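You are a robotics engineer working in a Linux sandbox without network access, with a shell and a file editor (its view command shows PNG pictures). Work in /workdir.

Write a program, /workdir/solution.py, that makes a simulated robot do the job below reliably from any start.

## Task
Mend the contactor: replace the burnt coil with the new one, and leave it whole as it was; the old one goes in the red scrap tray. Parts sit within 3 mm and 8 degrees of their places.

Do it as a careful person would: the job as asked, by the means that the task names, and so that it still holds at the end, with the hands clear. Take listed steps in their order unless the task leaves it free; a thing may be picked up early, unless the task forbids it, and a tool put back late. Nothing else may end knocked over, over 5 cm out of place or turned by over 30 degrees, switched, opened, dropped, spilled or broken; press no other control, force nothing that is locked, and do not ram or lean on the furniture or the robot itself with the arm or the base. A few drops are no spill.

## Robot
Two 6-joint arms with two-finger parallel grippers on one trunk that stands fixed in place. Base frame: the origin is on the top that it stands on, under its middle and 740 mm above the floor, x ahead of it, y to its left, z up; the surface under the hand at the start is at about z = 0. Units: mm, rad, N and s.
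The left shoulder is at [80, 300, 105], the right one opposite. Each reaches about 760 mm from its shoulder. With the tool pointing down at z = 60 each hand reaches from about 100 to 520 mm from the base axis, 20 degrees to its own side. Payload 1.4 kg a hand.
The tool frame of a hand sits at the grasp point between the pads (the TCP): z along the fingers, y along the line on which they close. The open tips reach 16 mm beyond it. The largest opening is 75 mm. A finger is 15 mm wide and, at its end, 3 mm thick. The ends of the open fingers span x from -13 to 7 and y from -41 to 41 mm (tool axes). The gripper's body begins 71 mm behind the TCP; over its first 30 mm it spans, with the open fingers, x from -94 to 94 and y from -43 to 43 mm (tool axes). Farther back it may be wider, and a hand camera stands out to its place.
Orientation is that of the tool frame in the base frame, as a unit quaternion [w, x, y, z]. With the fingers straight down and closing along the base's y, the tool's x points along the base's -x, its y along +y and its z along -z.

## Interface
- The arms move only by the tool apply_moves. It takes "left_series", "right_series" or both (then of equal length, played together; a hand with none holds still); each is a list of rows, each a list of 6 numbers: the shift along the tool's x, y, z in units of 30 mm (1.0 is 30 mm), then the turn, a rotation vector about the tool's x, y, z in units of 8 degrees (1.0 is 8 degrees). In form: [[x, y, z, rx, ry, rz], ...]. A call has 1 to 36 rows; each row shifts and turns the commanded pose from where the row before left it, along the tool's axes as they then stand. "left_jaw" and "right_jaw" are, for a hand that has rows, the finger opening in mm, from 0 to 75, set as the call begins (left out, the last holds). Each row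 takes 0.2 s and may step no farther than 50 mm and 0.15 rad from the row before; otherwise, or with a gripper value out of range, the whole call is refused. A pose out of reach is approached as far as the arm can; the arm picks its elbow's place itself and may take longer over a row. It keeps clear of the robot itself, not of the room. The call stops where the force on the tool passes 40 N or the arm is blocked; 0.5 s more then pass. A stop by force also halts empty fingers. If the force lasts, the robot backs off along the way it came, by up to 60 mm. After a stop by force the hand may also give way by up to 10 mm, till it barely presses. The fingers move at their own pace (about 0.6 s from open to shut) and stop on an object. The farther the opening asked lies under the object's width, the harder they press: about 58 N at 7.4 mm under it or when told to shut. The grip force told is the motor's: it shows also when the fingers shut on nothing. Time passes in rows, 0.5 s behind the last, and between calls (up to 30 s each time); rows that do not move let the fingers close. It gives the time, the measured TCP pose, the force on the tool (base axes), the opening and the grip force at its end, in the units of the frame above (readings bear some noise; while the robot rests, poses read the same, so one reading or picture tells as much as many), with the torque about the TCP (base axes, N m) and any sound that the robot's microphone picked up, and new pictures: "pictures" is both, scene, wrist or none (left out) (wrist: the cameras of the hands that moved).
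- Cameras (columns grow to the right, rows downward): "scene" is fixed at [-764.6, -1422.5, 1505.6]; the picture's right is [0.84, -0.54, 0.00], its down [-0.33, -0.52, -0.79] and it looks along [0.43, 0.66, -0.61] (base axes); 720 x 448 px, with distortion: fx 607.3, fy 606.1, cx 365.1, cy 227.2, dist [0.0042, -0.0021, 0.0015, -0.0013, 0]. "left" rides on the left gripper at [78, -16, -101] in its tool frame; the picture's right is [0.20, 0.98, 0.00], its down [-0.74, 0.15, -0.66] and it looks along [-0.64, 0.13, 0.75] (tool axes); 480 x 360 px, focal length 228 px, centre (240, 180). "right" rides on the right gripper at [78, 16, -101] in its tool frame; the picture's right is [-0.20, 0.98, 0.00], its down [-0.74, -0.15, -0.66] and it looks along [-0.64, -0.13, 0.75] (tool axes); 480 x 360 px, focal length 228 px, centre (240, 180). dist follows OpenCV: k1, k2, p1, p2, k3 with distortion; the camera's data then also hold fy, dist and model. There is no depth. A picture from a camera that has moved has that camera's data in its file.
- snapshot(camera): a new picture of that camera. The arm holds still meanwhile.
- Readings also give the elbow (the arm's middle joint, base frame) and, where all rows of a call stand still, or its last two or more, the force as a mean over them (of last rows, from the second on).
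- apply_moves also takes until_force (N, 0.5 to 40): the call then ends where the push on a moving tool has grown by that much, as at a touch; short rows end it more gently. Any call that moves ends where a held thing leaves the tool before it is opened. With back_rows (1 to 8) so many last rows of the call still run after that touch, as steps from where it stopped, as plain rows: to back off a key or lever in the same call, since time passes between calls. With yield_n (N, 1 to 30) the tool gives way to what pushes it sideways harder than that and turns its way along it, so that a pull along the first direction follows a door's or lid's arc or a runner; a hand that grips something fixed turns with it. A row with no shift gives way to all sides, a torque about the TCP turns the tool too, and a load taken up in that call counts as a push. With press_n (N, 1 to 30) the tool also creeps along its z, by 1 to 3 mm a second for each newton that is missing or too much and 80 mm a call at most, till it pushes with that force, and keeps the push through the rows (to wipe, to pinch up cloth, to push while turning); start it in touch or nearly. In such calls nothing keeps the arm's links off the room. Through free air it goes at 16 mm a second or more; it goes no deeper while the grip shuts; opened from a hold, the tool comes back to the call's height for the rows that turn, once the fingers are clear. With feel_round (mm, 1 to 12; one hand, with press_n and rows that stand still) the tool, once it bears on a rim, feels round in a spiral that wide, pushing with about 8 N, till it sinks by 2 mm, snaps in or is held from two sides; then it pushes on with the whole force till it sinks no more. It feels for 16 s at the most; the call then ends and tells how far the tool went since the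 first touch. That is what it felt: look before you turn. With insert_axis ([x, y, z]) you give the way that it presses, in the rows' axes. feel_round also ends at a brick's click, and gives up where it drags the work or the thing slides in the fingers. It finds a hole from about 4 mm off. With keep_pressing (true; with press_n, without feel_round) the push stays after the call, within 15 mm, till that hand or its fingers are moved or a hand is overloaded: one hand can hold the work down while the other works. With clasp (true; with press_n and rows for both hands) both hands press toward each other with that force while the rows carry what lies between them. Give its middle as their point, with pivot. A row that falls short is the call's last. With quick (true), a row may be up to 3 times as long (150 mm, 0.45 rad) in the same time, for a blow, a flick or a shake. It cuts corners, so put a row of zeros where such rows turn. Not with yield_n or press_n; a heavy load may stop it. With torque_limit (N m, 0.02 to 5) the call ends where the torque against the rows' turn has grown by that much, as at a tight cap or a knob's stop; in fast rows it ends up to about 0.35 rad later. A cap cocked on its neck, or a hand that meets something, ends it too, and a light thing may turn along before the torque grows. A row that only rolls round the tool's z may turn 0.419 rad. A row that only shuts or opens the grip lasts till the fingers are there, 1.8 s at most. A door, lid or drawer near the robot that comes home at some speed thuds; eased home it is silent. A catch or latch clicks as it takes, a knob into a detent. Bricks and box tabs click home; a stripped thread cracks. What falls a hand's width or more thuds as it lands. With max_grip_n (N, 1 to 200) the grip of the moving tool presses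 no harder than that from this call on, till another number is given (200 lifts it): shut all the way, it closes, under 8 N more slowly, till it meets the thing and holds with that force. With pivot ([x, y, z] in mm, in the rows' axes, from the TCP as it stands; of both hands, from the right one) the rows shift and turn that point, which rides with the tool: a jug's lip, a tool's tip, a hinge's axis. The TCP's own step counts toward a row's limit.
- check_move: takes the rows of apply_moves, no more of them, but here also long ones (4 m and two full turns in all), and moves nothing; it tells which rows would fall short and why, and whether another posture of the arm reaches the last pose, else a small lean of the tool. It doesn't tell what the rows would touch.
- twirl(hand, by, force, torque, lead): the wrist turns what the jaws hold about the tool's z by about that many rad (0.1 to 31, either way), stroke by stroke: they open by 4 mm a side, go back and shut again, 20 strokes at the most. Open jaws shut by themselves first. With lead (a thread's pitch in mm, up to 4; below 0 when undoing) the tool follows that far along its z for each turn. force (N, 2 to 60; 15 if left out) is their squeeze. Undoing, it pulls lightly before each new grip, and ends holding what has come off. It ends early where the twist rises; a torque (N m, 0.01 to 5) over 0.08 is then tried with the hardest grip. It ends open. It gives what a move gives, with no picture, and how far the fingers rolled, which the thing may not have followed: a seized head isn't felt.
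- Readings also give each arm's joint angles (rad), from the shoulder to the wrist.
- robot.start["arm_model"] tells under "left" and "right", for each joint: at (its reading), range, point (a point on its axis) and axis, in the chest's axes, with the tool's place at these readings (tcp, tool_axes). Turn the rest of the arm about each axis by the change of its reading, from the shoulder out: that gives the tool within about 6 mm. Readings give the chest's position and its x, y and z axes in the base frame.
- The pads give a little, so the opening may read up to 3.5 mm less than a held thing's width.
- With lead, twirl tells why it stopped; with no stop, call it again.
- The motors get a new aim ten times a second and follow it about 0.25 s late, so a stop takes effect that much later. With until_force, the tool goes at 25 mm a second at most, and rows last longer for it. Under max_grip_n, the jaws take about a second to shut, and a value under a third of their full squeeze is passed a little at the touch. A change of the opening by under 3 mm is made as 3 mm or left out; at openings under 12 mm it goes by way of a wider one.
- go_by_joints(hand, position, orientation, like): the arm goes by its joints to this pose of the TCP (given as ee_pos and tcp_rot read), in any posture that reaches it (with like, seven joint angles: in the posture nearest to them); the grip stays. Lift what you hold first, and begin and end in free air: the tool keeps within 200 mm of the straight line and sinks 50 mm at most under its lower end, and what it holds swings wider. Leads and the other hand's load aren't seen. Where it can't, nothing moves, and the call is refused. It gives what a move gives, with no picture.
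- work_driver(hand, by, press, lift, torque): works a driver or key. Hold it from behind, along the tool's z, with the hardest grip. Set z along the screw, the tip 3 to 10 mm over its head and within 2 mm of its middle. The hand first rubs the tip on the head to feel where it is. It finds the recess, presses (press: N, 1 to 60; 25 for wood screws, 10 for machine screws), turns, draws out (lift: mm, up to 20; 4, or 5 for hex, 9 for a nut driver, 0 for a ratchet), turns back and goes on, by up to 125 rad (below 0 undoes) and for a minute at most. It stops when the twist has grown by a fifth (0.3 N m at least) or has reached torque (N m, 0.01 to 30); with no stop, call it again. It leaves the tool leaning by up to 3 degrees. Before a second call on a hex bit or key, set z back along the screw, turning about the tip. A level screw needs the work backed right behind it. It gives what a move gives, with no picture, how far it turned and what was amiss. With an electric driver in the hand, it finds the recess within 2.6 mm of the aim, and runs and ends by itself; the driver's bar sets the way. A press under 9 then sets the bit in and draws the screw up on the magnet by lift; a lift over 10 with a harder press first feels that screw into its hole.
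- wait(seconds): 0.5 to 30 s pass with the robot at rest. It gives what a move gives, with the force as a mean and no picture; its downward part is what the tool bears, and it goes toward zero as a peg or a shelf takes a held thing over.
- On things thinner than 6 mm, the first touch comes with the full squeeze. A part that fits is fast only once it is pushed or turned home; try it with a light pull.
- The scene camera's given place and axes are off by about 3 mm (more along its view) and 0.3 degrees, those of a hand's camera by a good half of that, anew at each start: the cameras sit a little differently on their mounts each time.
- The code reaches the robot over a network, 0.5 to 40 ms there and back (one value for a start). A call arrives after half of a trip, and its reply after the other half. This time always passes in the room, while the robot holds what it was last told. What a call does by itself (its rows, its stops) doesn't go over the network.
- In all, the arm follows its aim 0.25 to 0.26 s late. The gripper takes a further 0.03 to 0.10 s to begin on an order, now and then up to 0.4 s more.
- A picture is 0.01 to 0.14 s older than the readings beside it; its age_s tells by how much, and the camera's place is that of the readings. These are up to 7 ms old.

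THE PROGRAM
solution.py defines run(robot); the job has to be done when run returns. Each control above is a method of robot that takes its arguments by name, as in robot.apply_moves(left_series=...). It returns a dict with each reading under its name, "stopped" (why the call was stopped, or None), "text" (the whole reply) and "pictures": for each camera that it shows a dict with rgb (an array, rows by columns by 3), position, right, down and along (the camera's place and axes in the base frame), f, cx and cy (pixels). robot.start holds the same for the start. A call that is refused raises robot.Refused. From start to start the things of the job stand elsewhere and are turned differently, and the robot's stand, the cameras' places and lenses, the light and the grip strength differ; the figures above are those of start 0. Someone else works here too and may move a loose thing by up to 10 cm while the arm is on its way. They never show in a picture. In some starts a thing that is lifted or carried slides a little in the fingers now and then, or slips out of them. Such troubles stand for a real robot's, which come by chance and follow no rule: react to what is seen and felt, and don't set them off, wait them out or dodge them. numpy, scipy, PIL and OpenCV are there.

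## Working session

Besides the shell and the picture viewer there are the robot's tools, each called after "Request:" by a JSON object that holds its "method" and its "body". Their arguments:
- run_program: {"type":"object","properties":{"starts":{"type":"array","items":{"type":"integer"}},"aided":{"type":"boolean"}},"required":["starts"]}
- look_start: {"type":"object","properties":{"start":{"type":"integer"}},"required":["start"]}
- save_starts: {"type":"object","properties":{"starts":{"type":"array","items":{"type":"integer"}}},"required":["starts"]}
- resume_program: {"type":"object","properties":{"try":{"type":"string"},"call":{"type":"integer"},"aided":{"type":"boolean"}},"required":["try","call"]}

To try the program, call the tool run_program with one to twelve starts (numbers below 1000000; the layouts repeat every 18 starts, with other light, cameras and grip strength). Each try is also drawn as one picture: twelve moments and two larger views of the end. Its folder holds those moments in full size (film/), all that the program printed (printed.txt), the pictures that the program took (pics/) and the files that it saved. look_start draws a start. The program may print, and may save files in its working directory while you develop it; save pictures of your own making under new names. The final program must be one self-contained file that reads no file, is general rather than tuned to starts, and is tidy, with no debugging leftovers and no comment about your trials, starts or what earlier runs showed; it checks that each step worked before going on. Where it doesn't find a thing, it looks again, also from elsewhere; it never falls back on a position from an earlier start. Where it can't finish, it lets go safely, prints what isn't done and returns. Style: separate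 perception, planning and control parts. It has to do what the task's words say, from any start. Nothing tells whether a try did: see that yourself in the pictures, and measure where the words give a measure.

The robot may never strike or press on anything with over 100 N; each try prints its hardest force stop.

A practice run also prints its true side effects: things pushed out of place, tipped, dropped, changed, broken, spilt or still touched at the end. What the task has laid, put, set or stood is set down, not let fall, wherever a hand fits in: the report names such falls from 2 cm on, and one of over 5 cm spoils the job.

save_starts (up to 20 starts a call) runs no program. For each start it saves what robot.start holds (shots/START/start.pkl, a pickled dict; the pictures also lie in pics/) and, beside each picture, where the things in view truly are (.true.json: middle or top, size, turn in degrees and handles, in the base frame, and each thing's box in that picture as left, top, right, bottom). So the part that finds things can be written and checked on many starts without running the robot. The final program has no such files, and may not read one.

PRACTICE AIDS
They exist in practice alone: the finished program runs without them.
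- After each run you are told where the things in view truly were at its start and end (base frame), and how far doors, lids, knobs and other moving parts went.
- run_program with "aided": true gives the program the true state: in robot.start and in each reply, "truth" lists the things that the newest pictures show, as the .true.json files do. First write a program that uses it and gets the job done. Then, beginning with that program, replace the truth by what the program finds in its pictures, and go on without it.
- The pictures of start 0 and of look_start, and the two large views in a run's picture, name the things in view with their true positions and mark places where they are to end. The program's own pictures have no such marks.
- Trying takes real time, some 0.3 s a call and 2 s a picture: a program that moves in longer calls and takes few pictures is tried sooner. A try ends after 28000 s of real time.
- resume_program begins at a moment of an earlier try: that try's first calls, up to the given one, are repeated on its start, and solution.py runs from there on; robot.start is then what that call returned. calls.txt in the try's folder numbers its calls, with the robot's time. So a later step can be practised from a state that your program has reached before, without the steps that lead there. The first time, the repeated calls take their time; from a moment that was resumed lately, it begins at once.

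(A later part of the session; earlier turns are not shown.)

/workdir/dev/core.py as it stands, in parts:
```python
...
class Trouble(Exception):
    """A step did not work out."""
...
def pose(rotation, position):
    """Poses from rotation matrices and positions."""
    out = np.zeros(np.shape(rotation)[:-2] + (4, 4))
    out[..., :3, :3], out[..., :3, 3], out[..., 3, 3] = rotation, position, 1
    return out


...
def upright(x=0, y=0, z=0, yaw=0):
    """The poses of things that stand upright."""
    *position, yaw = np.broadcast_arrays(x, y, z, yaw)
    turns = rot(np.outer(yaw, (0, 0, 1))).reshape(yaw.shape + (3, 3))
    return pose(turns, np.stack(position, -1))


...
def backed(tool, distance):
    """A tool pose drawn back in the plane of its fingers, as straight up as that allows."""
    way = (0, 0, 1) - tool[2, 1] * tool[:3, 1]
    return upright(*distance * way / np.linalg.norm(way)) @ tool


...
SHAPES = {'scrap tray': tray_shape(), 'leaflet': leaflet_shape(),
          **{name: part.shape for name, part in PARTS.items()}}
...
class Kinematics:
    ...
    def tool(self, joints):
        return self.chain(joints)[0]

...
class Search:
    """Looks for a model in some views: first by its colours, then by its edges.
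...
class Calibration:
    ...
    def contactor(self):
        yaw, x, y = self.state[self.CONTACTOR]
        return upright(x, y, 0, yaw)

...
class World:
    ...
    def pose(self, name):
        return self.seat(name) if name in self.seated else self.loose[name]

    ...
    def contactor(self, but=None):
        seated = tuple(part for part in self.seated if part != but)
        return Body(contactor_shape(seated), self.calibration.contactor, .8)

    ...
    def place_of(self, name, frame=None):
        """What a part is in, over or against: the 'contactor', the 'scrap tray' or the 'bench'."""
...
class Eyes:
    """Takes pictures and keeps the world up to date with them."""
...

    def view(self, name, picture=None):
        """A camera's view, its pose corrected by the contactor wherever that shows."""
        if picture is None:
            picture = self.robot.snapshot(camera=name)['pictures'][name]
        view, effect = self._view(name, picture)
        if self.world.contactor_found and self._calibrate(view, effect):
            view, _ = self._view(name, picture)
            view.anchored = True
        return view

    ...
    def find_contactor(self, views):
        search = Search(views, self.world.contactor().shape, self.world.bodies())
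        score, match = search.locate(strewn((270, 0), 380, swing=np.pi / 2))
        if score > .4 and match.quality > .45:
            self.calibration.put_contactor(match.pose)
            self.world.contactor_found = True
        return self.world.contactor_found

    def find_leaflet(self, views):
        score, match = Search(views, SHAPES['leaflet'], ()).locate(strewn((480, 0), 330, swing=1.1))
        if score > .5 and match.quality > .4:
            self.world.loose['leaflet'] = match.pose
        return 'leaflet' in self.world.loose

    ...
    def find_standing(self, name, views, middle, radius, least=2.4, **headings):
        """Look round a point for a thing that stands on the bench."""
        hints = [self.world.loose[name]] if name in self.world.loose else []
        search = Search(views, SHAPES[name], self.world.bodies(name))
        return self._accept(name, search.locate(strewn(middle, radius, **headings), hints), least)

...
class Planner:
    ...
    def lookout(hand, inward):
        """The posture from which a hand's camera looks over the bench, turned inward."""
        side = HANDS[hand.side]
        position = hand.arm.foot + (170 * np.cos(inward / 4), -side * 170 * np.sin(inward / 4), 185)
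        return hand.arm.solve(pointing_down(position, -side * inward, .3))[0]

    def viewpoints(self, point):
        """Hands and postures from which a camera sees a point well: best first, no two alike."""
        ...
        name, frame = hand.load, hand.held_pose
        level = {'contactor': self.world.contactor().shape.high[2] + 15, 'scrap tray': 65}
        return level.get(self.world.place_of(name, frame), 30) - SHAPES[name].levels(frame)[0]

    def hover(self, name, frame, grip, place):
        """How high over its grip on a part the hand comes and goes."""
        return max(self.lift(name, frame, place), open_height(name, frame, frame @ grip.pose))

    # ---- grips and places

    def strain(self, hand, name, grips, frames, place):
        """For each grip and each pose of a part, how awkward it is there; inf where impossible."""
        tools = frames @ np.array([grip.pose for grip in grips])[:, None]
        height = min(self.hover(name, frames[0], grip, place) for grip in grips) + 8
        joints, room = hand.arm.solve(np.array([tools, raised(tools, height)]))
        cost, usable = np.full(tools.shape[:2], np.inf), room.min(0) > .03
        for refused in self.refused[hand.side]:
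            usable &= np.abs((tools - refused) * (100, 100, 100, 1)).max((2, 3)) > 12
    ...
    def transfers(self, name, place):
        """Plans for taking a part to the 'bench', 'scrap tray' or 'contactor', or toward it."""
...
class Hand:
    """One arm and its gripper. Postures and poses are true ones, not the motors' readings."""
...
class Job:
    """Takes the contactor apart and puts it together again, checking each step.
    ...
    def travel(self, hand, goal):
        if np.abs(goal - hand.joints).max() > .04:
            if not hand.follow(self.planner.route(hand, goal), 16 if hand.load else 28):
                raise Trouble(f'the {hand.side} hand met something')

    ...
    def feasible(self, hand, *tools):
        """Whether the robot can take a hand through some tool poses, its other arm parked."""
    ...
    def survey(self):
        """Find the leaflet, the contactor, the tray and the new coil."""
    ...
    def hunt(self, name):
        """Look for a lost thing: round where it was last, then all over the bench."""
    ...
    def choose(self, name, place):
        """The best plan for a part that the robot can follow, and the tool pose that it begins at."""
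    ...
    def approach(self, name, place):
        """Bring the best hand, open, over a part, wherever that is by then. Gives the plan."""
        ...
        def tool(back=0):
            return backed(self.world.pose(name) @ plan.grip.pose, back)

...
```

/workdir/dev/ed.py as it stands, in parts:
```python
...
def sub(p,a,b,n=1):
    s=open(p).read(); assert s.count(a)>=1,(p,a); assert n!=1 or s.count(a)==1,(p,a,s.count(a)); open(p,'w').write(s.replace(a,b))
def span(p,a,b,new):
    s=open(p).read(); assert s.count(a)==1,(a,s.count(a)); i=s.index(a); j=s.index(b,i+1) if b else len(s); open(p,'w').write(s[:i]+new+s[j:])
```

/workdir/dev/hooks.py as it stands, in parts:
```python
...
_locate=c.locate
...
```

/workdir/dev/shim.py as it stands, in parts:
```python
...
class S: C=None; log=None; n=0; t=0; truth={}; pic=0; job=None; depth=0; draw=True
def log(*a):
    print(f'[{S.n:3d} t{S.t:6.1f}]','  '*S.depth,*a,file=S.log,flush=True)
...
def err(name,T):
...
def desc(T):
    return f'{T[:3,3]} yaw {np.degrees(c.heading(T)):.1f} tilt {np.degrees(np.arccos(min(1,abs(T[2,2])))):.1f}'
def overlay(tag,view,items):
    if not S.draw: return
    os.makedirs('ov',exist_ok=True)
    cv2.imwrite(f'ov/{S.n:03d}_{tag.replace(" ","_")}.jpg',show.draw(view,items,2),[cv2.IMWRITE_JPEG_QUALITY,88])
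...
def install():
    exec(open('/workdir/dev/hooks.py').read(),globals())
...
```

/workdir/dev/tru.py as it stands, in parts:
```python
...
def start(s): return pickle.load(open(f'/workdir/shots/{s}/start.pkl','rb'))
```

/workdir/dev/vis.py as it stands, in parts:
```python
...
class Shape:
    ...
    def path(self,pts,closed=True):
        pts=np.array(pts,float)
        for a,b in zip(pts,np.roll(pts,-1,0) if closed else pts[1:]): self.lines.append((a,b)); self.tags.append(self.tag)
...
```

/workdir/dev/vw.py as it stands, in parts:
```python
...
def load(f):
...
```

```bash
cd /workdir && cat src/4_control.py
```

```text
# =============================================================================
# Control
# =============================================================================

class Hand:
    """One arm and its gripper. Postures and poses are true ones, not the motors' readings."""

    FRICTION = np.radians([.26, .5, .5, .4, .4, .38])   # how far a command has to lead its joint
    LANDING = np.radians(.12)                           # how far off a joint comes to rest
    WEIGHTS = np.array([45, 45, 45, 1, 1, .4])          # what counts in a pose's error

    def __init__(self, robot, side, calibration):
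        self.robot, self.side, self.calibration = robot, side, calibration
        self.arm = Kinematics(robot.start, side)
        self.heard = ''
        self._read(robot.start)
        self.mount = inv(self.arm.tool(self.reading)) @ reported_camera(robot.start['pictures'][side])
        self.command, self.friction, self.sag = self.reading.copy(), self.FRICTION.copy(), np.zeros(6)
        self.load, self.load_width = None, 0
        self.load_pose = self.gripped_at = None   # in the tool frame: now, and at its last firm hold

    def _read(self, reply):
        self.reading = np.array(reply[f'{self.side}_joint angles'])[JOINTS]
        self.opening = reply[f'{self.side}_grip_width']
        self.squeeze = reply[f'{self.side}_finger_force']
        self.force = np.array(reply[f'{self.side}_force'])
        self.heard += str(reply.get('heard') or '')

    @property
    def joints(self):
        return self.reading + self.calibration.joint_errors(self.side)

    @property
    def pose(self):
        return self.arm.tool(self.joints)

    @property
    def held_pose(self):
        return self.pose @ self.load_pose

    @property
    def slipped(self):
        """Whether the part that it took has left the fingers."""
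        return self.load is not None and self.opening < self.load_width - 5

    def bodies(self, slack, joints=None):
        """The arm, the gripper and what it holds, as they are or in another posture."""
        joints = self.joints if joints is None else joints
        tool = self.arm.tool(joints)
        bodies = [Body(self.arm.links(joints), slack=slack),
                  Body(gripper_shape(round(self.opening)), tool, slack)]
        if self.load is not None:
            bodies.append(Body(SHAPES[self.load], tool @ self.load_pose, slack + 1))
        return bodies

    # ---- talking to the robot

    def _rows(self, commands):
        tools = self.arm.tool(np.array([self.command, *commands]))
        steps = inv(tools[:-1]) @ tools[1:]
        return np.c_[steps[:, :3, 3] / 30, rotvec(steps[:, :3, :3]) / np.radians(8)].tolist()

    def _paced(self, commands, pace):
        """Commands respaced into rows of at most pace mm, which start and end gently."""
        commands = np.array([self.command, *commands])
        rows = np.array(self._rows(commands[1:]))
        effort = np.maximum(np.linalg.norm(rows[:, :3], axis=1) * 30 / pace,
                            np.linalg.norm(rows[:, 3:], axis=1) * 1.3)
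        marks = np.r_[0, np.cumsum(effort + 1e-9)]
        count = int(marks[-1]) + 3
        speeds = np.minimum(1, np.minimum(np.arange(count), np.arange(count)[::-1]) / 3 + 1 / 3)
        at = np.cumsum(speeds) / speeds.sum() * marks[-1]
        return np.transpose([np.interp(at, marks, joint) for joint in commands.T])

    def _send(self, commands, **options):
        """Play commands, row by row. Tells whether they ran to their end."""
        commands = np.array([*commands, commands[-1]])
        for first in range(0, len(commands), 36):
            batch, before = commands[first:first + 36], self.reading
            try:
                reply = self.robot.apply_moves(**{f'{self.side}_series': self._rows(batch)}, **options)
            except self.robot.Refused as refusal:
                raise Trouble(f'a move was refused: {refusal}') from refusal
            self._read(reply)
            self.calibration.loosen(self.side, np.abs(self.reading - before))
            short = 'out of reach' in reply['text']
            if not (reply['stopped'] or short):
                self.command = batch[-1]
            elif 'on the row' in str(reply['stopped']):
                way = between(np.array([self.command, *batch]), 8)
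                apart = self.arm.tool(way)[:, :3, 3] - self.arm.tool(self.reading)[:3, 3]
                self.command = way[np.linalg.norm(apart, axis=1).argmin()]
            else:
                self.command = self.reading.copy()
            if self.slipped:
                raise Trouble(f'the {self.load} slipped out of the fingers')
            if short:
                raise Trouble(f'the {self.side} arm cannot go where it should')
            if reply['stopped']:
                return False
        return True

    def can_follow(self, path):
        """Whether the robot finds nothing in the way of its arm along a path."""
        commands = path[np.linspace(0, len(path) - 1, min(len(path), 30)).astype(int)]
        rows = self._rows(commands - self.calibration.joint_errors(self.side))
        return 'would fall short' not in self.robot.check_move(**{f'{self.side}_series': rows})['text']

    # ---- moving through free air

    def follow(self, path, pace=28, **options):
        """Follow a path, leading each joint by its friction. Tells whether nothing stopped it."""
        path = np.array([self.reading, *path - self.calibration.joint_errors(self.side)])
        leads = [np.zeros(6)]
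        for step in np.diff(path, axis=0):
            leads.append(np.clip(leads[-1] + 5 * step / self.friction, -1, 1))
        commands = path[1:] + self.sag + leads[1:] * self.friction
        if not self._send(self._paced(commands, pace), **options):
            return False
        turned = np.abs(self.reading - path[0])
        error = (path[-1] - self.reading).clip(-.01, .01) * (np.abs(leads[-1]) > .95) * (turned > .003)
        self.sag += error * np.where(turned.max() > .15, .55, .3)
        self.friction = np.clip(self.friction + .12 * error * leads[-1],
                                .6 * self.FRICTION, 1.8 * self.FRICTION)
        return True

    def line(self, target):
        """The postures on the straight way to a tool pose."""
        start = self.pose
        twist = twist_between(start, target, start[:3, 3])
        count = int(np.linalg.norm(twist[3:]) / 2 + np.linalg.norm(twist[:3]) / .02) + 1
        path, room = self.arm.solve(np.array(
            [twisted(start, twist * i / count, start[:3, 3]) for i in range(1, count + 1)]))
        if room.min() < 0:
            raise Trouble(f'the {self.side} arm does not reach there')
        return path

    def error(self, target):
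        """The weighted twist to a tool pose, about the held part's foot or the grasp point."""
        point = (self.pose if self.load is None else self.held_pose)[:3, 3]
        return twist_between(self.pose, target, point) * self.WEIGHTS, point

    def miss(self, target):
        return np.linalg.norm(self.error(target)[0])

    def nudge(self, target):
        """Make a small correction with few joints, as each one that moves lands a little off."""
        (error, point), (_, points, axes) = self.error(target), self.arm.chain(self.joints)
        effects = (np.c_[axes, np.cross(axes, point - points)] * self.WEIGHTS).T
        choices = []
        for used in list(product((0, 1), repeat=6))[1:]:
            step = np.linalg.lstsq(effects * used, error, rcond=1e-6)[0]
            cost = np.sum((effects @ step - error) ** 2) + np.sum((self.LANDING * effects * used) ** 2)
            choices.append((cost, step))
        step = min(choices, key=lambda choice: choice[0])[1]
        step = np.sign(step) * np.maximum(np.abs(step), 1.3 * self.LANDING) * (np.abs(step) > 1e-4)
        self.follow(self.joints + step[None], 6)

    def go(self, target, tolerance=2., pace=14):
        """Go straight to a tool pose, and correct till the readings agree."""
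        for _ in range(4):
            if self.miss(target) < tolerance:
                break
            if self.miss(target) < 4:
                self.nudge(target)
            elif not self.follow(self.line(target), pace):
                raise Trouble(f'the {self.side} hand met something')

    def rise(self, tool, height, stride=200):
        """Draw back from a tool pose as far toward a height as the arm can, stride by stride."""
        start = np.linalg.norm(self.pose[:3, 3] - tool[:3, 3])
        while height > start and self.arm.solve(backed(tool, height))[1] < .02:
            height -= 5
        for back in np.linspace(start, height, int(np.ceil(max(0, height - start) / stride)) + 1)[1:]:
            self.go(backed(tool, back), 3 if stride < 50 else 6, 8 if stride < 50 else 14)

    # ---- moving in touch

    def feel_down(self, target):
        """Go down to a tool pose, ready to stop at a touch. Tells whether the way was free."""
        return (any(self.follow(self.line(target), 5, until_force=force) for force in (6, 9))
                or self.pose[2, 3] < target[2, 3] + 4)

    def shift(self, *offsets, pace=5):
        """Move the command through some offsets from where it is, whether or not the hand follows."""
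        tool = self.arm.tool(self.command)
        commands, room = self.arm.solve(np.array([upright(*offset) @ tool for offset in offsets]))
        if room.min() < 0:
            raise Trouble(f'the {self.side} arm does not reach there')
        return self._send(self._paced(commands, pace))

    def bear_down(self, lag=5, most=25):
        """Sink till the hand stays behind its command: what it holds then rests on something."""
        height = self.pose[2, 3]
        for sunk in range(4, most + lag + 4, 4):
            self.shift((0, 0, -4))
            if sunk - (height - self.pose[2, 3]) >= lag:
                return True
        return False

    def relax(self):
        """Stop pushing, and stay there."""
        self._send(self._paced([self.reading + self.sag], 6))

    # ---- the fingers

    def set_jaw(self, opening):
        self._send([self.command] * 3, **{f'{self.side}_jaw': float(opening)})

    def grasp(self, name, frame, width):
        """Close on a part at a pose, which that centres and squares between the pads."""
        self.set_jaw(width - 10)
        if abs(self.opening - width + 1) > 3.5 or self.squeeze < 8:
            raise Trouble(f'the fingers did not close on the {name}')
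        held = inv(self.pose) @ frame
        across = held[:3, np.abs(held[1, :3]).argmax()]
        square = np.r_[np.cross(across * np.sign(across[1]), (0, 1, 0)), 0, -held[1, 3], 0]
        self.load, self.load_width = name, self.opening
        self.load_pose = self.gripped_at = twisted(held, square, np.array([0, held[1, 3], 0]))

    def release(self):
        """Open the fingers. Gives the pose in which the part was left."""
        self.relax()
        frame, self.load = self.held_pose, None
        self.set_jaw(jaw_gap(self.load_width + 1))
        return frame
```

```bash
cd /workdir && cat src/5_job.py; cat dev/hooks.py dev/shim.py dev/solution_shim.py
```

```text
# =============================================================================
# The job
# =============================================================================

class Job:
    """Takes the contactor apart and puts it together again, checking each step.

    What comes next is always worked out from where things are, so it can go on after a trouble."""

    MOST_STEPS, MOST_TROUBLES = 70, 16

    def __init__(self, robot):
        self.robot, self.world = robot, World()
        self.hands = {side: Hand(robot, side, self.world.calibration) for side in HANDS}
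        self.eyes = Eyes(robot, self.world, self.hands)
        self.planner = Planner(self.world, self.hands)
        self.handled = None     # the loose part that fingers are round, and may have pushed
        self.stuck = False      # whether the hands have stayed where a trouble stopped them
        self.unchecked = False  # whether a trouble may have shifted something in the contactor

    # ---- getting about

    def travel(self, hand, goal):
        if np.abs(goal - hand.joints).max() > .04:
            if not hand.follow(self.planner.route(hand, goal), 16 if hand.load else 28):
                raise Trouble(f'the {hand.side} hand met something')

    def carry(self, hand, frame):
        """Bring the held part to a pose."""
        goal, room = hand.arm.solve(frame @ inv(hand.load_pose))
        if room < 0:
            raise Trouble(f'the {hand.side} arm does not reach there')
        self.travel(hand, goal)

    def park(self, but=None):
        for hand in self.hands.values():
            if hand is not but:
                self.travel(hand, self.planner.rest(hand))

    def feasible(self, hand, *tools):
        """Whether the robot can take a hand through some tool poses, its other arm parked."""
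        self.park(but=hand)
        goals = hand.arm.solve(np.array(tools))[0]
        try:
            legs = [self.planner.route(hand, goals[0])[::4]]
            for start, goal in zip(goals, goals[1:]):
                far = np.abs(goal - start).max() > .6
                legs.append(self.planner.route(hand, goal, start)[4::4] if far else [goal])
        except Trouble:
            return False
        return hand.can_follow(np.vstack(legs))

    # ---- finding things

    def survey(self):
        """Find the leaflet, the contactor, the tray and the new coil."""
        eyes, pictures = self.eyes, self.robot.start['pictures']
        self.world.lost = {name: upright(200) for name in ('scrap tray', 'new coil')}
        eyes.find_leaflet([eyes.view(name, picture) for name, picture in pictures.items()])
        for inward in (.9, .3, 1.3):
            for hand in self.hands.values():
                self.travel(hand, self.planner.lookout(hand, inward))
            pictures = {name: self.robot.snapshot(camera=name)['pictures'][name] for name in pictures}
            views = [eyes.view(name, picture) for name, picture in pictures.items()]
            if 'leaflet' not in self.world.loose:
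                eyes.find_leaflet(views)
            if eyes.find_contactor(views):
                break
        else:
            raise Trouble('the contactor is nowhere to be seen')
        views = [eyes.view(name, picture) for name, picture in pictures.items()]
        eyes.find_leaflet(views)
        for name in list(self.world.lost):
            eyes.find_standing(name, views, self.world.calibration.contactor[:3, 3], 420, least=1.5)

    def look_round(self, point, skip):
        """Views of a point from two places, and that of the scene camera."""
        views = []
        for hand, joints in self.planner.viewpoints(point)[skip:skip + 6]:
            if len(views) < 2 and self.feasible(hand, hand.arm.tool(joints)):
                self.travel(hand, joints)
                views.append(self.eyes.view(hand.side))
        return views + [self.eyes.view('scene')]

    def hunt(self, name):
        """Look for a lost thing: round where it was last, then all over the bench."""
        last = self.world.lost[name][:3, 3]
        points = [np.array([x, y, 0]) for x, y in product((90, 330), (-380, -130, 130, 380))]
        points.sort(key=lambda point: np.linalg.norm(point - last))
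        for point, skip in [(last, 0), (last, 2), *((point, 0) for point in points)]:
            views = self.look_round(point, skip)
            find = self.eyes.find_fallen if name in self.world.tumbled else self.eyes.find_standing
            if find(name, views, point, 220):
                return
        raise Trouble(f'the {name} is nowhere to be seen')

    def look_at(self, hand, name, view=None):
        """See where a thing is now. Tells by how much that is off where it was taken to be."""
        before, view = self.world.pose(name), view or self.eyes.view(hand.side)
        if name in self.world.seated and not view.anchored:
            raise Trouble('the contactor does not show where it should')
        if not (self.eyes.sits if name in self.world.seated else self.eyes.find_again)(name, view):
            self.world.lose(name, before)
            raise Trouble(f'the {name} does not show where it should')
        twist = twist_between(before, self.world.pose(name), before[:3, 3])
        return np.linalg.norm(twist * (60, 60, 60, 1, 1, 1))

    # ---- taking a part

    def choose(self, name, place):
        """The best plan for a part that the robot can follow, and the tool pose that it begins at."""
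        frame, source = self.world.pose(name), self.world.place_of(name)
        for _ in range(12):
            for plan in self.planner.transfers(name, place)[:1]:
                hand, tools = plan.hand, []
                for where, at in ((source, frame), (plan.place, plan.target)):
                    height = self.planner.hover(name, at, plan.grip, where)
                    tools += [backed(at @ plan.grip.pose, back) for back in (height, 0, height)]
                if self.feasible(hand, *tools):
                    return plan, tools[0]
                self.planner.refused[hand.side].append(tools[4 if self.feasible(hand, *tools[:3]) else 1])
                break
            else:
                break
        raise Trouble(f'no hand can take the {name} to the {place}')

    def approach(self, name, place):
        """Bring the best hand, open, over a part, wherever that is by then. Gives the plan."""
        for _ in range(5):
            plan, start = self.choose(name, place)
            hand, astray = plan.hand, self.world.astray(name)
            if abs(hand.opening - jaw_gap(plan.grip.width)) > 3:
                hand.set_jaw(jaw_gap(plan.grip.width))
            self.travel(hand, hand.arm.solve(start)[0])
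            if self.look_at(hand, name) < (9 if astray else 20) and self.world.astray(name) == astray:
                return plan
        raise Trouble(f'the {name} does not stay in one place')

    def take(self, name, place):
        """Pick a part up, ready for its way to a place. Gives the plan."""
        plan = self.approach(name, place)
        hand, source = plan.hand, self.world.place_of(name)

        def tool(back=0):
            return backed(self.world.pose(name) @ plan.grip.pose, back)

        clear = open_height(name, self.world.pose(name), tool())
        hand.go(tool(min(clear, hand.pose[2, 3] - tool()[2, 3])), 3)
        self.handled = name if name in self.world.loose else None
        for back in (clear - 18, 0) if self.world.astray(name) else (0,):
            if not hand.feel_down(tool(back)):
                raise Trouble(f'the fingers met something on their way round the {name}')
            view = self.eyes.view(hand.side)
            if self.handled:
                self.eyes.refine(name, view)
            hand.go(tool(back), 1.6)
        frame, start = self.world.pose(name), tool()
        lift = self.planner.lift(name, frame, source)
        hand.grasp(name, frame, plan.grip.width)
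        if name == 'cover' and source == 'contactor':
            self.unsnap(hand)
        self.handled = None
        self.world.forget(name)
        hand.rise(start, lift, 200 if source == 'bench' else 25)
        return plan

    def unsnap(self, hand):
        """Pull the cover up, harder and harder, till its catches let go."""
        height, hand.heard = hand.pose[2, 3], ''
        for _ in range(18):
            hand.shift((0, 0, 4))
            if 'pop' in hand.heard or hand.pose[2, 3] > height + 10:
                return
            if hand.force[2] < -34:
                break
        hand.release()
        raise Trouble('the cover does not come off')

    # ---- putting a part down

    def put_down(self, hand, target, place):
        """Set the held part down on the bench or in the tray, and see that it stands there."""
        name, lift = hand.load, self.planner.lift(hand.load, target, place)
        for _ in range(3):
            self.carry(hand, raised(target, lift))
            view = self.eyes.view(hand.side)
            seen = self.eyes.measure_held(hand, view)
            if place == 'bench':
                self.check_spot(view, name, target)
                break
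            target = inv(self.world.pose(place)) @ target
            moved = self.look_at(hand, place, view)
            target = self.world.pose(place) @ target
            if moved < 25:
                break
        tool = target @ inv(hand.load_pose)
        hand.go(raised(tool, min(lift, max(20, hand.pose[2, 3] - tool[2, 3]))), 4)
        hand.feel_down(raised(tool, 3))
        if not hand.bear_down() or hand.pose[2, 3] > tool[2, 3] + (10 if seen else 28):
            self.world.shunned.append(target[:3, 3])
            raise Trouble(f'the {name} did not come to rest on the {place}')
        self.world.put(name, settled(name, hand.release(), SHAPES[name].levels(target)[0]))
        self.handled = name
        hand.rise(hand.pose, max(lift, open_height(name, target, hand.pose)))
        self.look_at(hand, name)
        self.handled = None

    def check_spot(self, view, name, target):
        """See that nothing has been moved to where a part is to be set down."""
        if len(self.world.shunned) < 4 and not self.eyes.bare(view, name, target):
            self.world.shunned.append(target[:3, 3])
            views = [view, self.eyes.view('scene')]
            for other, frame in list(self.world.loose.items()):
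                if other != 'leaflet' and not self.world.astray(other):
                    self.eyes.find_standing(other, views, frame[:3, 3], 130, least=3.9)
            raise Trouble(f'the place for the {name} is not free')

    def line_up(self, hand, aim, height, tolerance):
        """Bring the held part over a pose in its seat's frame, by what the camera shows of both."""
        for _ in range(7):
            view = self.eyes.view(hand.side)
            if not self.eyes.measure_held(hand, view):
                raise Trouble(f'the {hand.load} does not show in the fingers')
            if not view.anchored and tolerance < 2:
                raise Trouble(f'the seat of the {hand.load} does not show')
            level = np.clip(self.offset(hand)[2], height - 1.5, height + 3)
            goal = raised(self.world.seat(hand.load) @ aim, level) @ inv(hand.load_pose)
            if hand.miss(goal) < tolerance:
                return
            if hand.miss(goal) < 4:
                hand.nudge(goal)
            else:
                hand.go(goal, 3)
            tolerance *= 1.1

    def offset(self, hand):
        """Where the held part is in its seat's frame."""
        return (inv(self.world.seat(hand.load)) @ hand.held_pose)[:3, 3]

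    def sink(self, hand, aim, height):
        """Lower the held part to a height over its seat, or into it. Tells whether it got there."""
        frame = raised(self.world.seat(hand.load) @ aim, max(height, 2))
        free = hand.feel_down(frame @ inv(hand.load_pose))
        if free and height:
            return True
        if not height:
            hand.bear_down()
        self.eyes.measure_held(hand, self.eyes.view(hand.side))
        if self.offset(hand)[2] > height + 3.8:
            return False
        return bool(height) or hand.load != 'cover' or self.snap(hand)

    def fit_in(self, hand, target):
        """Seat the held part in the contactor, and see that it sits there.

        Where it hangs on a rim, it is lifted and tried again a little to one side."""
        name, gates, misses = hand.load, PARTS[hand.load].gates, []
        turn = upright(yaw=np.pi * ((inv(self.world.seat(name)) @ target)[0, 0] < 0))
        self.carry(hand, raised(self.world.seat(name) @ turn, gates[0] + 3))
        hand.heard = ''
        for gate, below in zip(gates, (*gates[1:], 0)):
            while True:
                aim = upright(*likeliest_seat(misses)) @ turn
                self.line_up(hand, aim, gate, 2.5 if gate == gates[0] else .9)
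                if self.sink(hand, aim, below):
                    break
                misses.append(self.offset(hand))
                if len(misses) == 14:
                    raise Trouble(f'the {name} does not go into its seat')
                hand.relax()
                hand.go(raised(hand.pose, max(3, gate + 1 - misses[-1][2])), 2.5, 8)
        frame = hand.release()
        self.world.seated += (name,)
        self.world.tumbled.discard(name)
        hand.rise(hand.pose, open_height(name, frame, hand.pose))
        self.look_at(hand, name)

    def snap(self, hand):
        """Press the cover down, harder and harder. Tells whether its catches took."""
        for _ in range(18):
            taken = 'snap' in hand.heard or 'click' in hand.heard
            hand.shift((0, 0, -4))
            if taken or hand.force[2] > 33:
                break
        return 'snap' in hand.heard or 'click' in hand.heard

    def bring(self, name, place):
        plan = self.take(name, place)
        if plan.place == 'contactor':
            self.fit_in(plan.hand, plan.target)
        else:
            self.put_down(plan.hand, plan.target, plan.place)

    # ---- after a trouble

    def back_off(self, hand):
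        """Take stock of what a hand holds, and draw it up out of whatever it is in."""
        if hand.slipped:
            self.world.lose(hand.load, hand.held_pose)
            hand.load = None
        hand.relax()
        if hand.load:
            self.world.forget(hand.load)
            hand.rise(hand.pose, self.planner.escape(hand), 25)
        else:
            if hand.squeeze > 5:
                hand.set_jaw(jaw_gap(hand.opening))
            hand.rise(hand.pose, 160 - hand.pose[2, 3])

    def unload(self, hand):
        """Put what a hand holds on the bench, to take it afresh from there."""
        self.eyes.measure_held(hand, self.eyes.view(hand.side))
        for plan in self.planner.unloadings(hand)[:8]:
            tool = plan.target @ plan.grip.pose
            if self.feasible(hand, raised(tool, 30), tool):
                return self.put_down(hand, plan.target, 'bench')
        raise Trouble(f'there is no place for the {hand.load}')

    def recover(self):
        if self.handled in self.world.loose:
            self.world.lose(self.handled, self.world.loose[self.handled])
        self.handled = None
        for hand in self.hands.values():
            self.back_off(hand)
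        self.stuck = False

    # ---- the whole

    def steps_left(self):
        """The parts that still have to be brought somewhere, in order, each with its place."""
        seated, steps = self.world.seated, []
        if 'burnt coil' in seated:
            steps, seated = [(name, 'bench') for name in seated[:0:-1]], ()
        if not self.world.in_tray('burnt coil'):
            steps.append(('burnt coil', 'scrap tray'))
        return steps + [(name, 'contactor') for name in MENDED[len(seated):]]

    def advance(self):
        """Do what comes next. Tells whether anything was left to do."""
        world = self.world
        laden = [hand for hand in self.hands.values() if hand.load]
        strays = [name for name in world.loose if world.astray(name)
                  and not (name == 'burnt coil' and world.in_tray(name))]
        if self.stuck:
            self.recover()
        elif not world.contactor_found:
            self.survey()
        elif laden:
            self.unload(laden[0])
        elif world.lost:
            self.hunt(next(iter(world.lost)))
        elif strays:
            self.bring(max(strays, key=lambda name: world.pose(name)[2, 3]), 'bench')
        elif self.unchecked and 'new coil' in world.seated:
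            self.approach(world.seated[-1], 'bench')
            self.unchecked = False
        elif self.steps_left():
            self.unchecked = False
            self.bring(*self.steps_left()[0])
        else:
            self.park()
            return False
        return True

    def work(self):
        """Do the job. Tells whether it is done."""
        troubles = 0
        for _ in range(self.MOST_STEPS):
            try:
                if not self.advance():
                    return True
            except Trouble as trouble:
                print(f'Trouble: {trouble}.')
                troubles += 1
                self.stuck = self.unchecked = True
                self.planner.whim = min(troubles - 1, 4)
                if troubles == self.MOST_TROUBLES:
                    break
        return False

    def let_go(self):
        """Leave off: set down what is held, at worst right where it is, and take the hands away."""
        with suppress(Trouble):
            self.recover()
        for hand in self.hands.values():
            with suppress(Trouble):
                if hand.load:
                    self.unload(hand)
            with suppress(Trouble):
                if hand.load:
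                    hand.feel_down(raised(hand.pose, -SHAPES[hand.load].levels(hand.held_pose)[0]))
                    hand.bear_down()
                    hand.release()
            with suppress(Trouble):
                self.back_off(hand)
                self.travel(hand, self.planner.rest(hand))


def run(robot):
    job = Job(robot)
    if job.work():
        print('Done: the new coil is in, the contactor is whole, the burnt coil is in the scrap tray.')
    else:
        job.let_go()
        print('Not done:', '; '.join(f'{name} to the {place}' for name, place in job.steps_left()))
for _n in [n for n,v in vars(c.Job).items() if callable(v) and not n.startswith('_') and n not in('steps_left','offset','advance','work')]:
    hook(c.Job,_n,before=True)
for _n in ('go','feel_down','bear_down','grasp','release','rise'):
    if hasattr(c.Hand,_n): hook(c.Hand,_n,before=True)
_track=c.track
def track(view,shape,guess,doubt,others=(),*a,**k):
    m=_track(view,shape,guess,doubt,others,*a,**k); S.last=(view,shape,guess,m,others); return m
c.track=track
_upd=c.Calibration.update
def upd(self,J,tw,match):
    noise=c.inv(match.information+c.inv(c.scatter(1,300)))*2+c.scatter(.0008,.12)
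    mah=tw@np.linalg.solve(J@self.covariance@J.T+noise,tw)
    r=_upd(self,J,tw,match); S.upd=(tw,f'{r} mah {mah:.0f}/{300*match.quality**3+match.support/20:.0f} q0={match.quality:.2f}'); return r
c.Calibration.update=upd
def a_view(self,view,name,picture=None):
    w=self.world
    if w.contactor_found:
        b=w.contactor(); m=c.fit(view,b.shape,b.pose,c.scatter(.001,.1),w.bodies('contactor'),(1.5,))
        tw,ok=getattr(S,'upd',None) or (np.zeros(6),None); S.upd=None
        log(f'view {name} anchored={view.anchored} q={m.quality:.2f} n={m.support:.0f} innov {np.degrees(tw[:3])} {tw[3:]} {ok} C={desc(b.pose)}')
        overlay('view_'+name,view,[(b.shape,b.pose,w.bodies('contactor'))])
hook(c.Eyes,'view',a_view)
_locate=c.locate
def locate(views,shape,middle,radius,stances,others=(),*a,**k):
    t0=time.process_time()
    ss=_locate(views,shape,middle,radius,stances,others,*a,**k)
    name=([n for n,v in c.SHAPES.items() if v is shape]+['contactor'])[0]
    if not ss: log('locate',name,radius,'None')
    else:
        s=c.best_of(ss)
        log(f'locate {name} r{radius} merit {s.merit:.1f} score {s.score:.2f} q {s.match.quality:.2f} n {s.match.support:.0f} {desc(s.match.pose)}',err(name,s.match.pose) if name in c.SHAPES else '',f'{time.process_time()-t0:.1f}s')
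        overlay(f'loc_{name}_{radius}_{stances[0][2,3]:.0f}',s.view,[(shape,s.match.pose,others)])
    return ss
c.locate=locate
_held=c.Eyes.measure_held
def measure_held(self,hand,view):
    before=hand.held_pose; g0=hand.gripped_at; r=_held(self,hand,view); shape=c.SHAPES[hand.load]
    _,_,_,m,others=S.last; T=hand.held_pose; slid='SLID' if hand.gripped_at is not g0 else ''; tw=c.twist_between(before,T,c.apply(before,shape.centre))
    rel=c.inv(self.world.calibration.contactor)@T
    log(f'held {hand.load} {r}{slid} q {m.quality:.2f} n {m.support:.0f} change {np.degrees(tw[:3])} {tw[3:]} rel {rel[:3,3]} {np.degrees(c.rotvec(rel[:3,:3]))}',err(hand.load,T))
    keep=view.blockers; view.blockers=[b for b in keep if b.shape is not shape]
    overlay('held_'+hand.load,view,[(shape,T,others)]); view.blockers=keep
    return r
c.Eyes.measure_held=measure_held
def a_seated(self,r,name,view,*a,**k):
    view,shape,guess,m,others=S.last; rel=c.inv(guess)@m.pose
    log(f'sits {name} {r} q {m.quality:.2f} n {m.support:.0f} rel {rel[:3,3]} {np.degrees(c.rotvec(rel[:3,:3]))}',err(name,m.pose))
    overlay('seated_'+name,view,[(shape,m.pose,others)])
hook(c.Eyes,'sits',a_seated)
def a_refine(self,r,name,view):
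    view,shape,guess,m,others=S.last; rel=c.inv(guess)@m.pose
    log(f'refine {name} q {m.quality:.2f} n {m.support:.0f} rel {rel[:3,3]} {np.degrees(c.rotvec(rel[:3,:3]))}',err(name,m.pose))
    overlay('refine_'+name,view,[(shape,m.pose,others)])
hook(c.Eyes,'refine',a_refine)
def a_bare(self,r,view,name,frame):
    shape=c.SHAPES[name]
    points=c.apply(frame,c.lattice(shape.low-15,shape.high+15,7))*(1,1,0)
    pixels=view.project(points[view.sees(points,self.world.bodies())])[0]
    column,row=pixels.round().astype(int).T
    log(f'bare {r} {(view.odds[c.BENCH,row,column]<-1.8).sum()}/{len(pixels)} of {len(points)}')
hook(c.Eyes,'bare',a_bare)
def _plans(label):
    def wrap(f):
        def g(self,*a):
            t0=time.process_time(); plans=f(self,*a)
            log(f'{label} {[x for x in a if isinstance(x,str)]} {len(plans)} plans {time.process_time()-t0:.1f}s')
            for p in plans[:2]:
                log(f'  plan cost {p.cost:.1f} {p.hand.side} w{p.grip.width:.0f} grip-tilt {np.degrees(np.pi-c.slant(p.grip.pose)):.0f} {p.place} target {desc(p.target)}')
            return plans
        return g
    return wrap
c.Planner.transfers=_plans('transfers')(c.Planner.transfers)
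c.Planner.unloadings=_plans('unloadings')(c.Planner.unloadings)
def a_feas(self,r,*a):
    if not r: log('NOT feasible')
hook(c.Job,'feasible',a_feas)
S.moves=[]
_send=c.Hand._send
def send(self,commands,**o):
    r0,c0=self.reading.copy(),self.command.copy()
    try: return _send(self,commands,**o)
    finally:
        S.moves.append(dict(n=S.n,side=self.side,r0=r0,c0=c0,cmds=np.array(commands),c1=self.command.copy(),r1=self.reading.copy(),opt=o,load=self.load,fr=getattr(self,'friction',np.zeros((2,6))).copy()))
        pickle.dump(S.moves,open('moves.pkl','wb'))
c.Hand._send=send
def a_init(self,r,*a): S.job=self
hook(c.Job,'__init__',a_init)
for _n in ('nudge',): hook(c.Hand,_n,before=True)
_View=c.View.__init__
def vinit(self,picture,camera,blockers,*a):
    _View(self,picture,camera,blockers,*a); self.picture=picture
c.View.__init__=vinit
def keep_view(self,view,name,picture=None):
    os.makedirs('vw',exist_ok=True)
    pic={k:v for k,v in view.picture.items() if k!='rgb'}; pic['png']=cv2.imencode('.png',np.asarray(view.picture['rgb']))[1]
    pickle.dump(dict(pic=pic,camera=view.camera,blockers=[(np.array(b.shape.planes),b.shape.materials,b.pose,b.slack,[n for n,v in c.SHAPES.items() if v is b.shape]) for b in view.blockers],doubt=view.doubt,anchored=view.anchored,world=self.world,
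        truth={k:t for k,(n,t) in S.truth.items() if n>=S.pic},gripped={k:h.gripped_at for k,h in self.hands.items()},C=S.C,hands={k:(h.pose,h.opening,h.load,h.load_pose) for k,h in self.hands.items()}),open(f'vw/{S.n:03d}_{name}.pkl','wb'))
hook(c.Eyes,'view',keep_view)
"""development wrapper: logs calls, estimates against the truth, and overlays"""
import sys,time,pickle,traceback,os,functools
sys.path.insert(0,'/workdir/dev')
import numpy as np, cv2
import core as c, show
np.set_printoptions(precision=2,suppress=True,linewidth=200)
NAMES={'cover':'contactor cover','armature':'steel armature','scrap tray':'red scrap tray','leaflet':'contactor leaflet'}
class S: C=None; log=None; n=0; t=0; truth={}; pic=0; job=None; depth=0; draw=True
def log(*a):
    print(f'[{S.n:3d} t{S.t:6.1f}]','  '*S.depth,*a,file=S.log,flush=True)
def save_state():
    j=S.job
    if j is None: return
    os.makedirs('st',exist_ok=True)
    pickle.dump((j.world,{k:{a:b for a,b in vars(h).items() if a!='robot'} for k,h in j.hands.items()}),open(f'st/{S.n}.pkl','wb'))
def load_job(robot,run,n):
    S.log=open('log.txt','w'); install(); S.n=n; robot=Robot(robot)
    world,hands=pickle.load(open(f'/workdir/runs/{run}/st/{n}.pkl','rb'))
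    j=c.Job.__new__(c.Job); j.robot,j.world,j.hands=robot,world,{}
    for k,d in hands.items():
        h=c.Hand.__new__(c.Hand); h.gripped_at=d['load_pose']; vars(h).update(d); h.robot=robot; j.hands[k]=h
    j.eyes=c.Eyes(robot,world,j.hands); j.planner=c.Planner(world,j.hands); S.job=j
    j.handled,j.stuck,j.unchecked=None,False,False
    for k,val in vars(c.World()).items():
        if not hasattr(world,k): setattr(world,k,val)
    return j
class Robot:
    def __init__(s,r):
        s.r=r; s.start=r.start; s.Refused=r.Refused; s.note(r.start)
    def note(s,rep):
        if 'time' in rep: S.t=rep['time']
        for t in rep.get('truth') or []:
            if 'centre' in t: S.truth[t['name']]=(S.n,t)
            if 'centre' in t and S.C is None and t['name']=='contactor cover' and abs(t['centre'][2]-70)<1: S.C=c.upright(*t['centre'][:2],0,np.radians(t['yaw']+90))
    def __getattr__(s,name):
        f=getattr(s.r,name)
        def g(**k):
            save_state(); S.n+=1
            try: rep=f(**k)
            except s.r.Refused as e:
                log('REFUSED',name,e); raise
            s.note(rep)
            if name=='apply_moves':
                h='left' if 'left_series' in k else 'right'; rows=np.array(k[h+'_series'])
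                opts={a:b for a,b in k.items() if 'series' not in a}
                log(f'move {h} {len(rows)}r d={rows[:,:3].sum(0)*30} {opts or ""} -> {np.array(rep[h+"_ee_pos"])} F{np.array(rep[h+"_force"])} w{rep[h+"_grip_width"]} g{rep[h+"_finger_force"]}',
                    ('HEARD '+str(rep['heard'])) if rep.get('heard') else '', ('STOP '+str(rep['stopped'])) if rep['stopped'] else '', 'REACH' if 'out of reach' in rep['text'] else '')
            elif name=='check_move':
                if 'short' in rep['text']: log('check',rep['text'][:300])
            elif name=='snapshot':
                cam=k['camera']; S.pic=S.n
                log('snapshot',cam)
            else: log(name,k,rep.get('text','')[:200])
            return rep
        return g
def err(name,T):
    t=S.truth.get(NAMES.get(name,name))
    if not t or t[0]<S.pic: return ''
    t=t[1]; true=np.array(t['centre']); yaw=t['yaw']
    if S.C is not None and S.job is not None and S.job.world.contactor_found:
        T=c.inv(S.job.world.calibration.contactor)@T; true=c.apply(c.inv(S.C),true); yaw-=np.degrees(c.heading(S.C))
    ctr=c.apply(T,c.SHAPES[name].centre)
    dy=(np.degrees(c.heading(T))-yaw-90+45)%90-45
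    return f'ERR {(ctr-true).round(1)} yaw {dy:.1f}'
def desc(T):
    return f'{T[:3,3]} yaw {np.degrees(c.heading(T)):.1f} tilt {np.degrees(np.arccos(min(1,abs(T[2,2])))):.1f}'
def overlay(tag,view,items):
    if not S.draw: return
    os.makedirs('ov',exist_ok=True)
    cv2.imwrite(f'ov/{S.n:03d}_{tag.replace(" ","_")}.jpg',show.draw(view,items,2),[cv2.IMWRITE_JPEG_QUALITY,88])
def hook(cls,name,after=None,before=False):
    f=getattr(cls,name)
    @functools.wraps(f)
    def g(self,*a,**k):
        if before:
            log('>',name,*[x for x in a if isinstance(x,(str,int,float))],*[x.side for x in a if isinstance(x,c.Hand)]); S.depth+=1
        try: r=f(self,*a,**k)
        except c.Trouble as e:
            if before and not getattr(e,'logged',0): log('TROUBLE',repr(e)); e.logged=1
            raise
        finally:
            if before: S.depth-=1
        if after: after(self,r,*a,**k)
        return r
    setattr(cls,name,g)
def install():
    exec(open('/workdir/dev/hooks.py').read(),globals())
def run(robot):
    S.log=open('log.txt','w'); install(); t0=time.process_time()
    try: c.run(Robot(robot))
    except Exception:
        tb=traceback.format_exc(); log(tb); print(tb.strip().split('\n')[-1])
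    print(f'calls {S.n} time {S.t:.0f} cpu {time.process_time()-t0:.0f}')
import sys; sys.path.insert(0,'/workdir/dev')
from shim import run
```

```bash
cd /workdir && cat dev/ed.py dev/build.sh dev/lg dev/ar; cat dev/cover_test.py; cat dev/state.py; ls runs | tail -30
```

```text
G,P,L,C,J=['/workdir/src/'+n for n in ('1_geometry.py','2_perception.py','3_planning.py','4_control.py','5_job.py')]
H='/workdir/dev/hooks.py'
def sub(p,a,b,n=1):
    s=open(p).read(); assert s.count(a)>=1,(p,a); assert n!=1 or s.count(a)==1,(p,a,s.count(a)); open(p,'w').write(s.replace(a,b))
def span(p,a,b,new):
    s=open(p).read(); assert s.count(a)==1,(a,s.count(a)); i=s.index(a); j=s.index(b,i+1) if b else len(s); open(p,'w').write(s[:i]+new+s[j:])
cd /workdir && cat src/[1-9]_*.py > dev/core.py
#!/bin/sh
# lg run from to : log lines between two call numbers
d=$(ls -d /workdir/runs/$1* | head -1)
awk -v a=$2 -v b=$3 '/^\[/{n=substr($0,2,index($0," t")-2)+0} n>=a&&n<=b' $d/log.txt | grep -v -E "snapshot|^ *(File|~|\^|try:|self\.|return)|> (go|nudge|travel|park|look_at)" | sed -E 's/ +/ /g; s/ t ?[0-9.]+\]/]/; s/ C=.*//; s/anchored=/a=/; s/ \{.until_force.: ([0-9]+)\}/ uf\1/' | cut -c1-${4:-200}
#!/bin/sh
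# ar run [k] [before] [after] [width]: the log round the k-th trouble
d=$(ls -d /workdir/runs/$1* | head -1)
n=$(grep TROUBLE $d/log.txt | sed -n ${2:-1}p | sed -E 's/^\[ *([0-9]+).*/\1/')
/workdir/dev/lg $1 $((n-${3:-3})) $((n+${4:-14})) ${5:-190} | grep -v -E "> (rise|feel_down|bear_down|feasible|carry|release|grasp|take|bring|back_off|approach)| view |50 None"
"""cover_test.py seed count: random fallen poses -> is there a chain of plans to upright?"""
from state import *
import time,copy
seed,count=map(int,sys.argv[1:3]); rng=np.random.default_rng(seed)
runs=[f'021_start{s}' for s in (0,1,2,4,7,9,11,13,14,15,16,17)]
def scene(run,name):
    """a state of that run in which the part is in the hand"""
    fs=sorted(int(f.split('/')[-1][:-4]) for f in glob.glob(f'/workdir/runs/{run}/st/*.pkl')); rng.shuffle(fs)
    for n in fs[:80]:
        j=job(run,n)
        for h in j.hands.values():
            if h.load==name and name not in j.world.seated and name not in j.world.loose and not j.world.lost: p=h.held_pose; h.load=None; return j,p
    return None,None
stats={}
for k in range(count):
    name=rng.choice(list(c.PARTS),p=[.27,.25,.28,.1,.1]); run=rng.choice(runs); j,p=scene(run,name)
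    if j is None: continue
    park(j); w=j.world; sh=c.SHAPES[name]; mix=rng.random()
    mid=p[:2,3]*mix+w.calibration.contactor[:2,3]*(1-mix)+rng.normal(size=2)*35
    T=c.upright(*mid,300,rng.uniform(0,6.3))@c.pose(c.Rotation.random(random_state=int(rng.integers(1e9))).as_matrix(),(0,0,0))
    ter=c.Terrain([b for b in w.bodies(name,'leaflet')])
    for _ in range(3): T=ter.settle(sh,c.raised(T,30)[None])[0]
    if c.gaps(c.apply(T,sh.skin),[c.Body(c.MAST),c.Body(c.FEET),w.body('leaflet')]).min()<0: continue
    w.loose[name]=T; w.tumbled.add(name); out=[]; t0=time.time(); first=desc(T); place=w.place_of(name)
    for step in range(5):
        if not w.astray(name): break
        plans=j.planner.transfers(name,'bench')
        if not plans: out.append('NONE'); break
        pl=plans[0]; out.append(f'{pl.cost:.0f}{pl.hand.side[0]}w{pl.grip.width}')
        w.loose[name]=c.settled(name,pl.target,0)
    else: out.append('LOOP')
    print(run[4:],name,place,first,out,f'{time.time()-t0:.0f}s',flush=True)
"""offline job states"""
import sys,pickle,glob,types; sys.path.insert(0,'/workdir/dev')
import numpy as np, core as c
np.set_printoptions(precision=1,suppress=True,linewidth=200)
def job(run,n):
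    run=glob.glob('/workdir/runs/'+run)[0]
    world,hands=pickle.load(open(f'{run}/st/{n}.pkl','rb'))
    for k,val in vars(c.World()).items():
        if not hasattr(world,k): setattr(world,k,val)
    j=c.Job.__new__(c.Job); j.robot,j.world,j.hands=None,world,{}
    for k,d in hands.items():
        h=c.Hand.__new__(c.Hand); h.gripped_at=d['load_pose']; vars(h).update(d); j.hands[k]=h
    j.eyes=c.Eyes(None,world,j.hands); j.planner=c.Planner(world,j.hands)
    return j
def park(j):
    for h in j.hands.values(): h.reading=j.planner.rest(h)-h.calibration.joint_errors(h.side)
def desc(T): return f'{T[:3,3]} up {T[2,:3]} yaw {np.degrees(c.heading(T)):.0f}'
014_start2
014_start4
014_start5
014_start6
014_start7
014_start8
014_start9
015_start6
016_start6
017_start6
018_start12
018_start7
019_start3
019_start7
020_start3
021_start0
021_start1
021_start11
021_start13
021_start14
021_start15
021_start16
021_start17
021_start2
021_start4
021_start7
021_start9
022_start0
022_start14
022_start7
```

```bash
cd /workdir/dev && cat > t.py <<'EOF'
from ed import *
span(J,"    def survey(self):","    def hunt(self, name):",'''    def survey(self):
        """Find the leaflet, the contactor, the tray and the new coil."""
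        eyes, world, pictures = self.eyes, self.world, self.robot.start['pictures']
        world.lost = {name: upright(200) for name in ('scrap tray', 'new coil')}

        def views():
            return [eyes.view(name, picture) for name, picture in pictures.items()]

        eyes.find_leaflet(views())
        for inward in (.9, .3, 1.3):
            for hand in self.hands.values():
                self.travel(hand, self.planner.lookout(hand, inward))
            pictures = {name: eyes.picture(name) for name in pictures}
            if 'leaflet' not in world.loose:
                eyes.find_leaflet(views())
            if (world.contactor_found or eyes.find_contactor(views())) and 'leaflet' in world.loose:
                break
        if not world.contactor_found:
            raise Trouble('the contactor is nowhere to be seen')
        corrected = views()
        eyes.find_leaflet(corrected)
        for name in list(world.lost):
            eyes.find_standing(name, corrected, world.calibration.contactor[:3, 3], 420, least=1.5)

    def look_round(self, point, skip):
        """Views of a point: that of the scene camera, and those of a hand from two places."""
        views = []
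        for hand, joints in self.planner.viewpoints(point)[skip:skip + 6]:
            if len(views) < 2 and self.feasible(hand, hand.arm.tool(joints)):
                self.travel(hand, joints)
                views.append(self.eyes.view(hand.side))
        return [self.eyes.view('scene'), *views[::-1]]

''')
span(J,"    def choose(self, name, place):","    def approach(",'''    def choose(self, name, place):
        """The best plan for a part that the robot can follow, and the tool pose that it begins at."""
        frame, source = self.world.pose(name), self.world.place_of(name)
        for _ in range(12):
            plans = self.planner.transfers(name, place)
            if not plans:
                break
            _, hand, grip, target, goal = plans[0]
            there, back = (self.planner.dip(name, at, grip, where)
                           for at, where in ((frame, source), (target, goal)))
            if self.feasible(hand, *there, *back):
                return plans[0], there[0]
            self.planner.refuse(hand, back[1] if self.feasible(hand, *there) else there[1])
        raise Trouble(f'no hand can take the {name} to the {place}')

''')
sub(L,'''    # ---- grips and places
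''','''    def dip(self, name, frame, grip, place):
        """The tool poses on the way down to a grip on a part, and up again."""
        height = self.hover(name, frame, grip, place)
        return [backed(frame @ grip.pose, back) for back in (height, 0, height)]

    def refuse(self, hand, tool):
        self.refused[hand.side].append(tool)

    # ---- grips and places
''')
sub(P,'''    def view(self, name, picture=None):
        """A camera's view, its pose corrected by the contactor wherever that shows."""
        if picture is None:
            picture = self.robot.snapshot(camera=name)['pictures'][name]
''','''    def picture(self, name):
        return self.robot.snapshot(camera=name)['pictures'][name]

    def view(self, name, picture=None):
        """A camera's view, its pose corrected by the contactor wherever that shows."""
        picture = picture or self.picture(name)
''')
span(H,"_locate=c.locate","_held=c.Eyes.measure_held",'''_locate=c.Search.locate
def locate(self,seeds,hints=()):
    t0=time.process_time(); s=_locate(self,seeds,hints); shape=self.shape
    name=([n for n,v in c.SHAPES.items() if v is shape]+['contactor'])[0]
    r=np.ptp(seeds[:,0,3])/2; kind='fallen' if self.terrain else 'standing'
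    log(f'locate {name} {kind} r{r:.0f} merit {s.merit:.1f} score {s.score:.2f} q {s.match.quality:.2f} n {s.match.support:.0f} {desc(s.match.pose)} up {s.match.pose[2,:3]}',err(name,s.match.pose) if name in c.SHAPES else '',f'{time.process_time()-t0:.1f}s')
    if s.merit>0: overlay(f'loc_{name}_{r:.0f}',self.views[-1],[(shape,s.match.pose,self.bodies)])
    return s
c.Search.locate=locate
''')
open(H,'a').write('''
# ---- drops let in on purpose, for practice (dev/drops.json: {"start key": [[part, nth carrying call, share], ...]})
import json
_inner=c.Hand._send
S.drops=None; S.count={}
def dropping(self,commands,**o):
    if S.drops is None:
        S.drops=[]
        if os.path.exists('/workdir/dev/drops.json'):
            cfg=json.load(open('/workdir/dev/drops.json'))
            rng=np.random.default_rng([cfg['seed'],int(abs(self.robot.start['pictures']['scene']['position'][0])*1000)])
            for _ in range(cfg['count']):
                S.drops.append([str(rng.choice(list(c.PARTS),p=cfg['p'])),int(rng.integers(1,3)),rng.random()])
            log('DROPS',S.drops)
    job=S.job
    if self.load and getattr(S,'carrying',0) and len(commands)>4 and not o:
        S.count[self.load]=S.count.get(self.load,0)+1
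        for d in S.drops:
            if d[0]==self.load and d[1]<=S.count[self.load]:
                S.drops.remove(d); k=max(1,int(len(commands)*d[2]))
                _inner(self,commands[:k])
                log('INJECT drop',self.load,desc(self.held_pose))
                name,self.load=self.load,None
                _inner(self,[self.command]*3,**{f'{self.side}_jaw':float(min(75,self.load_width+12))})
                w=self.load_width; self.load=name
                return _inner(self,[self.command]*3,**{f'{self.side}_jaw':float(max(0,w-10))})
    return _inner(self,commands,**o)
c.Hand._send=dropping
_carry=c.Job.carry
def carry(self,*a):
    S.carrying=1
    try: return _carry(self,*a)
    finally: S.carrying=0
c.Job.carry=carry
''')
EOF
python t.py && sh build.sh && rm -f drops.json && python -c "
import sys; sys.path.insert(0,'.')
import shim; shim.S.log=open('/tmp/l','w'); shim.install(); print('ok')"; cat /workdir/solution.py
```

```text
ok
import sys; sys.path.insert(0,'/workdir/dev')
from shim import run
```

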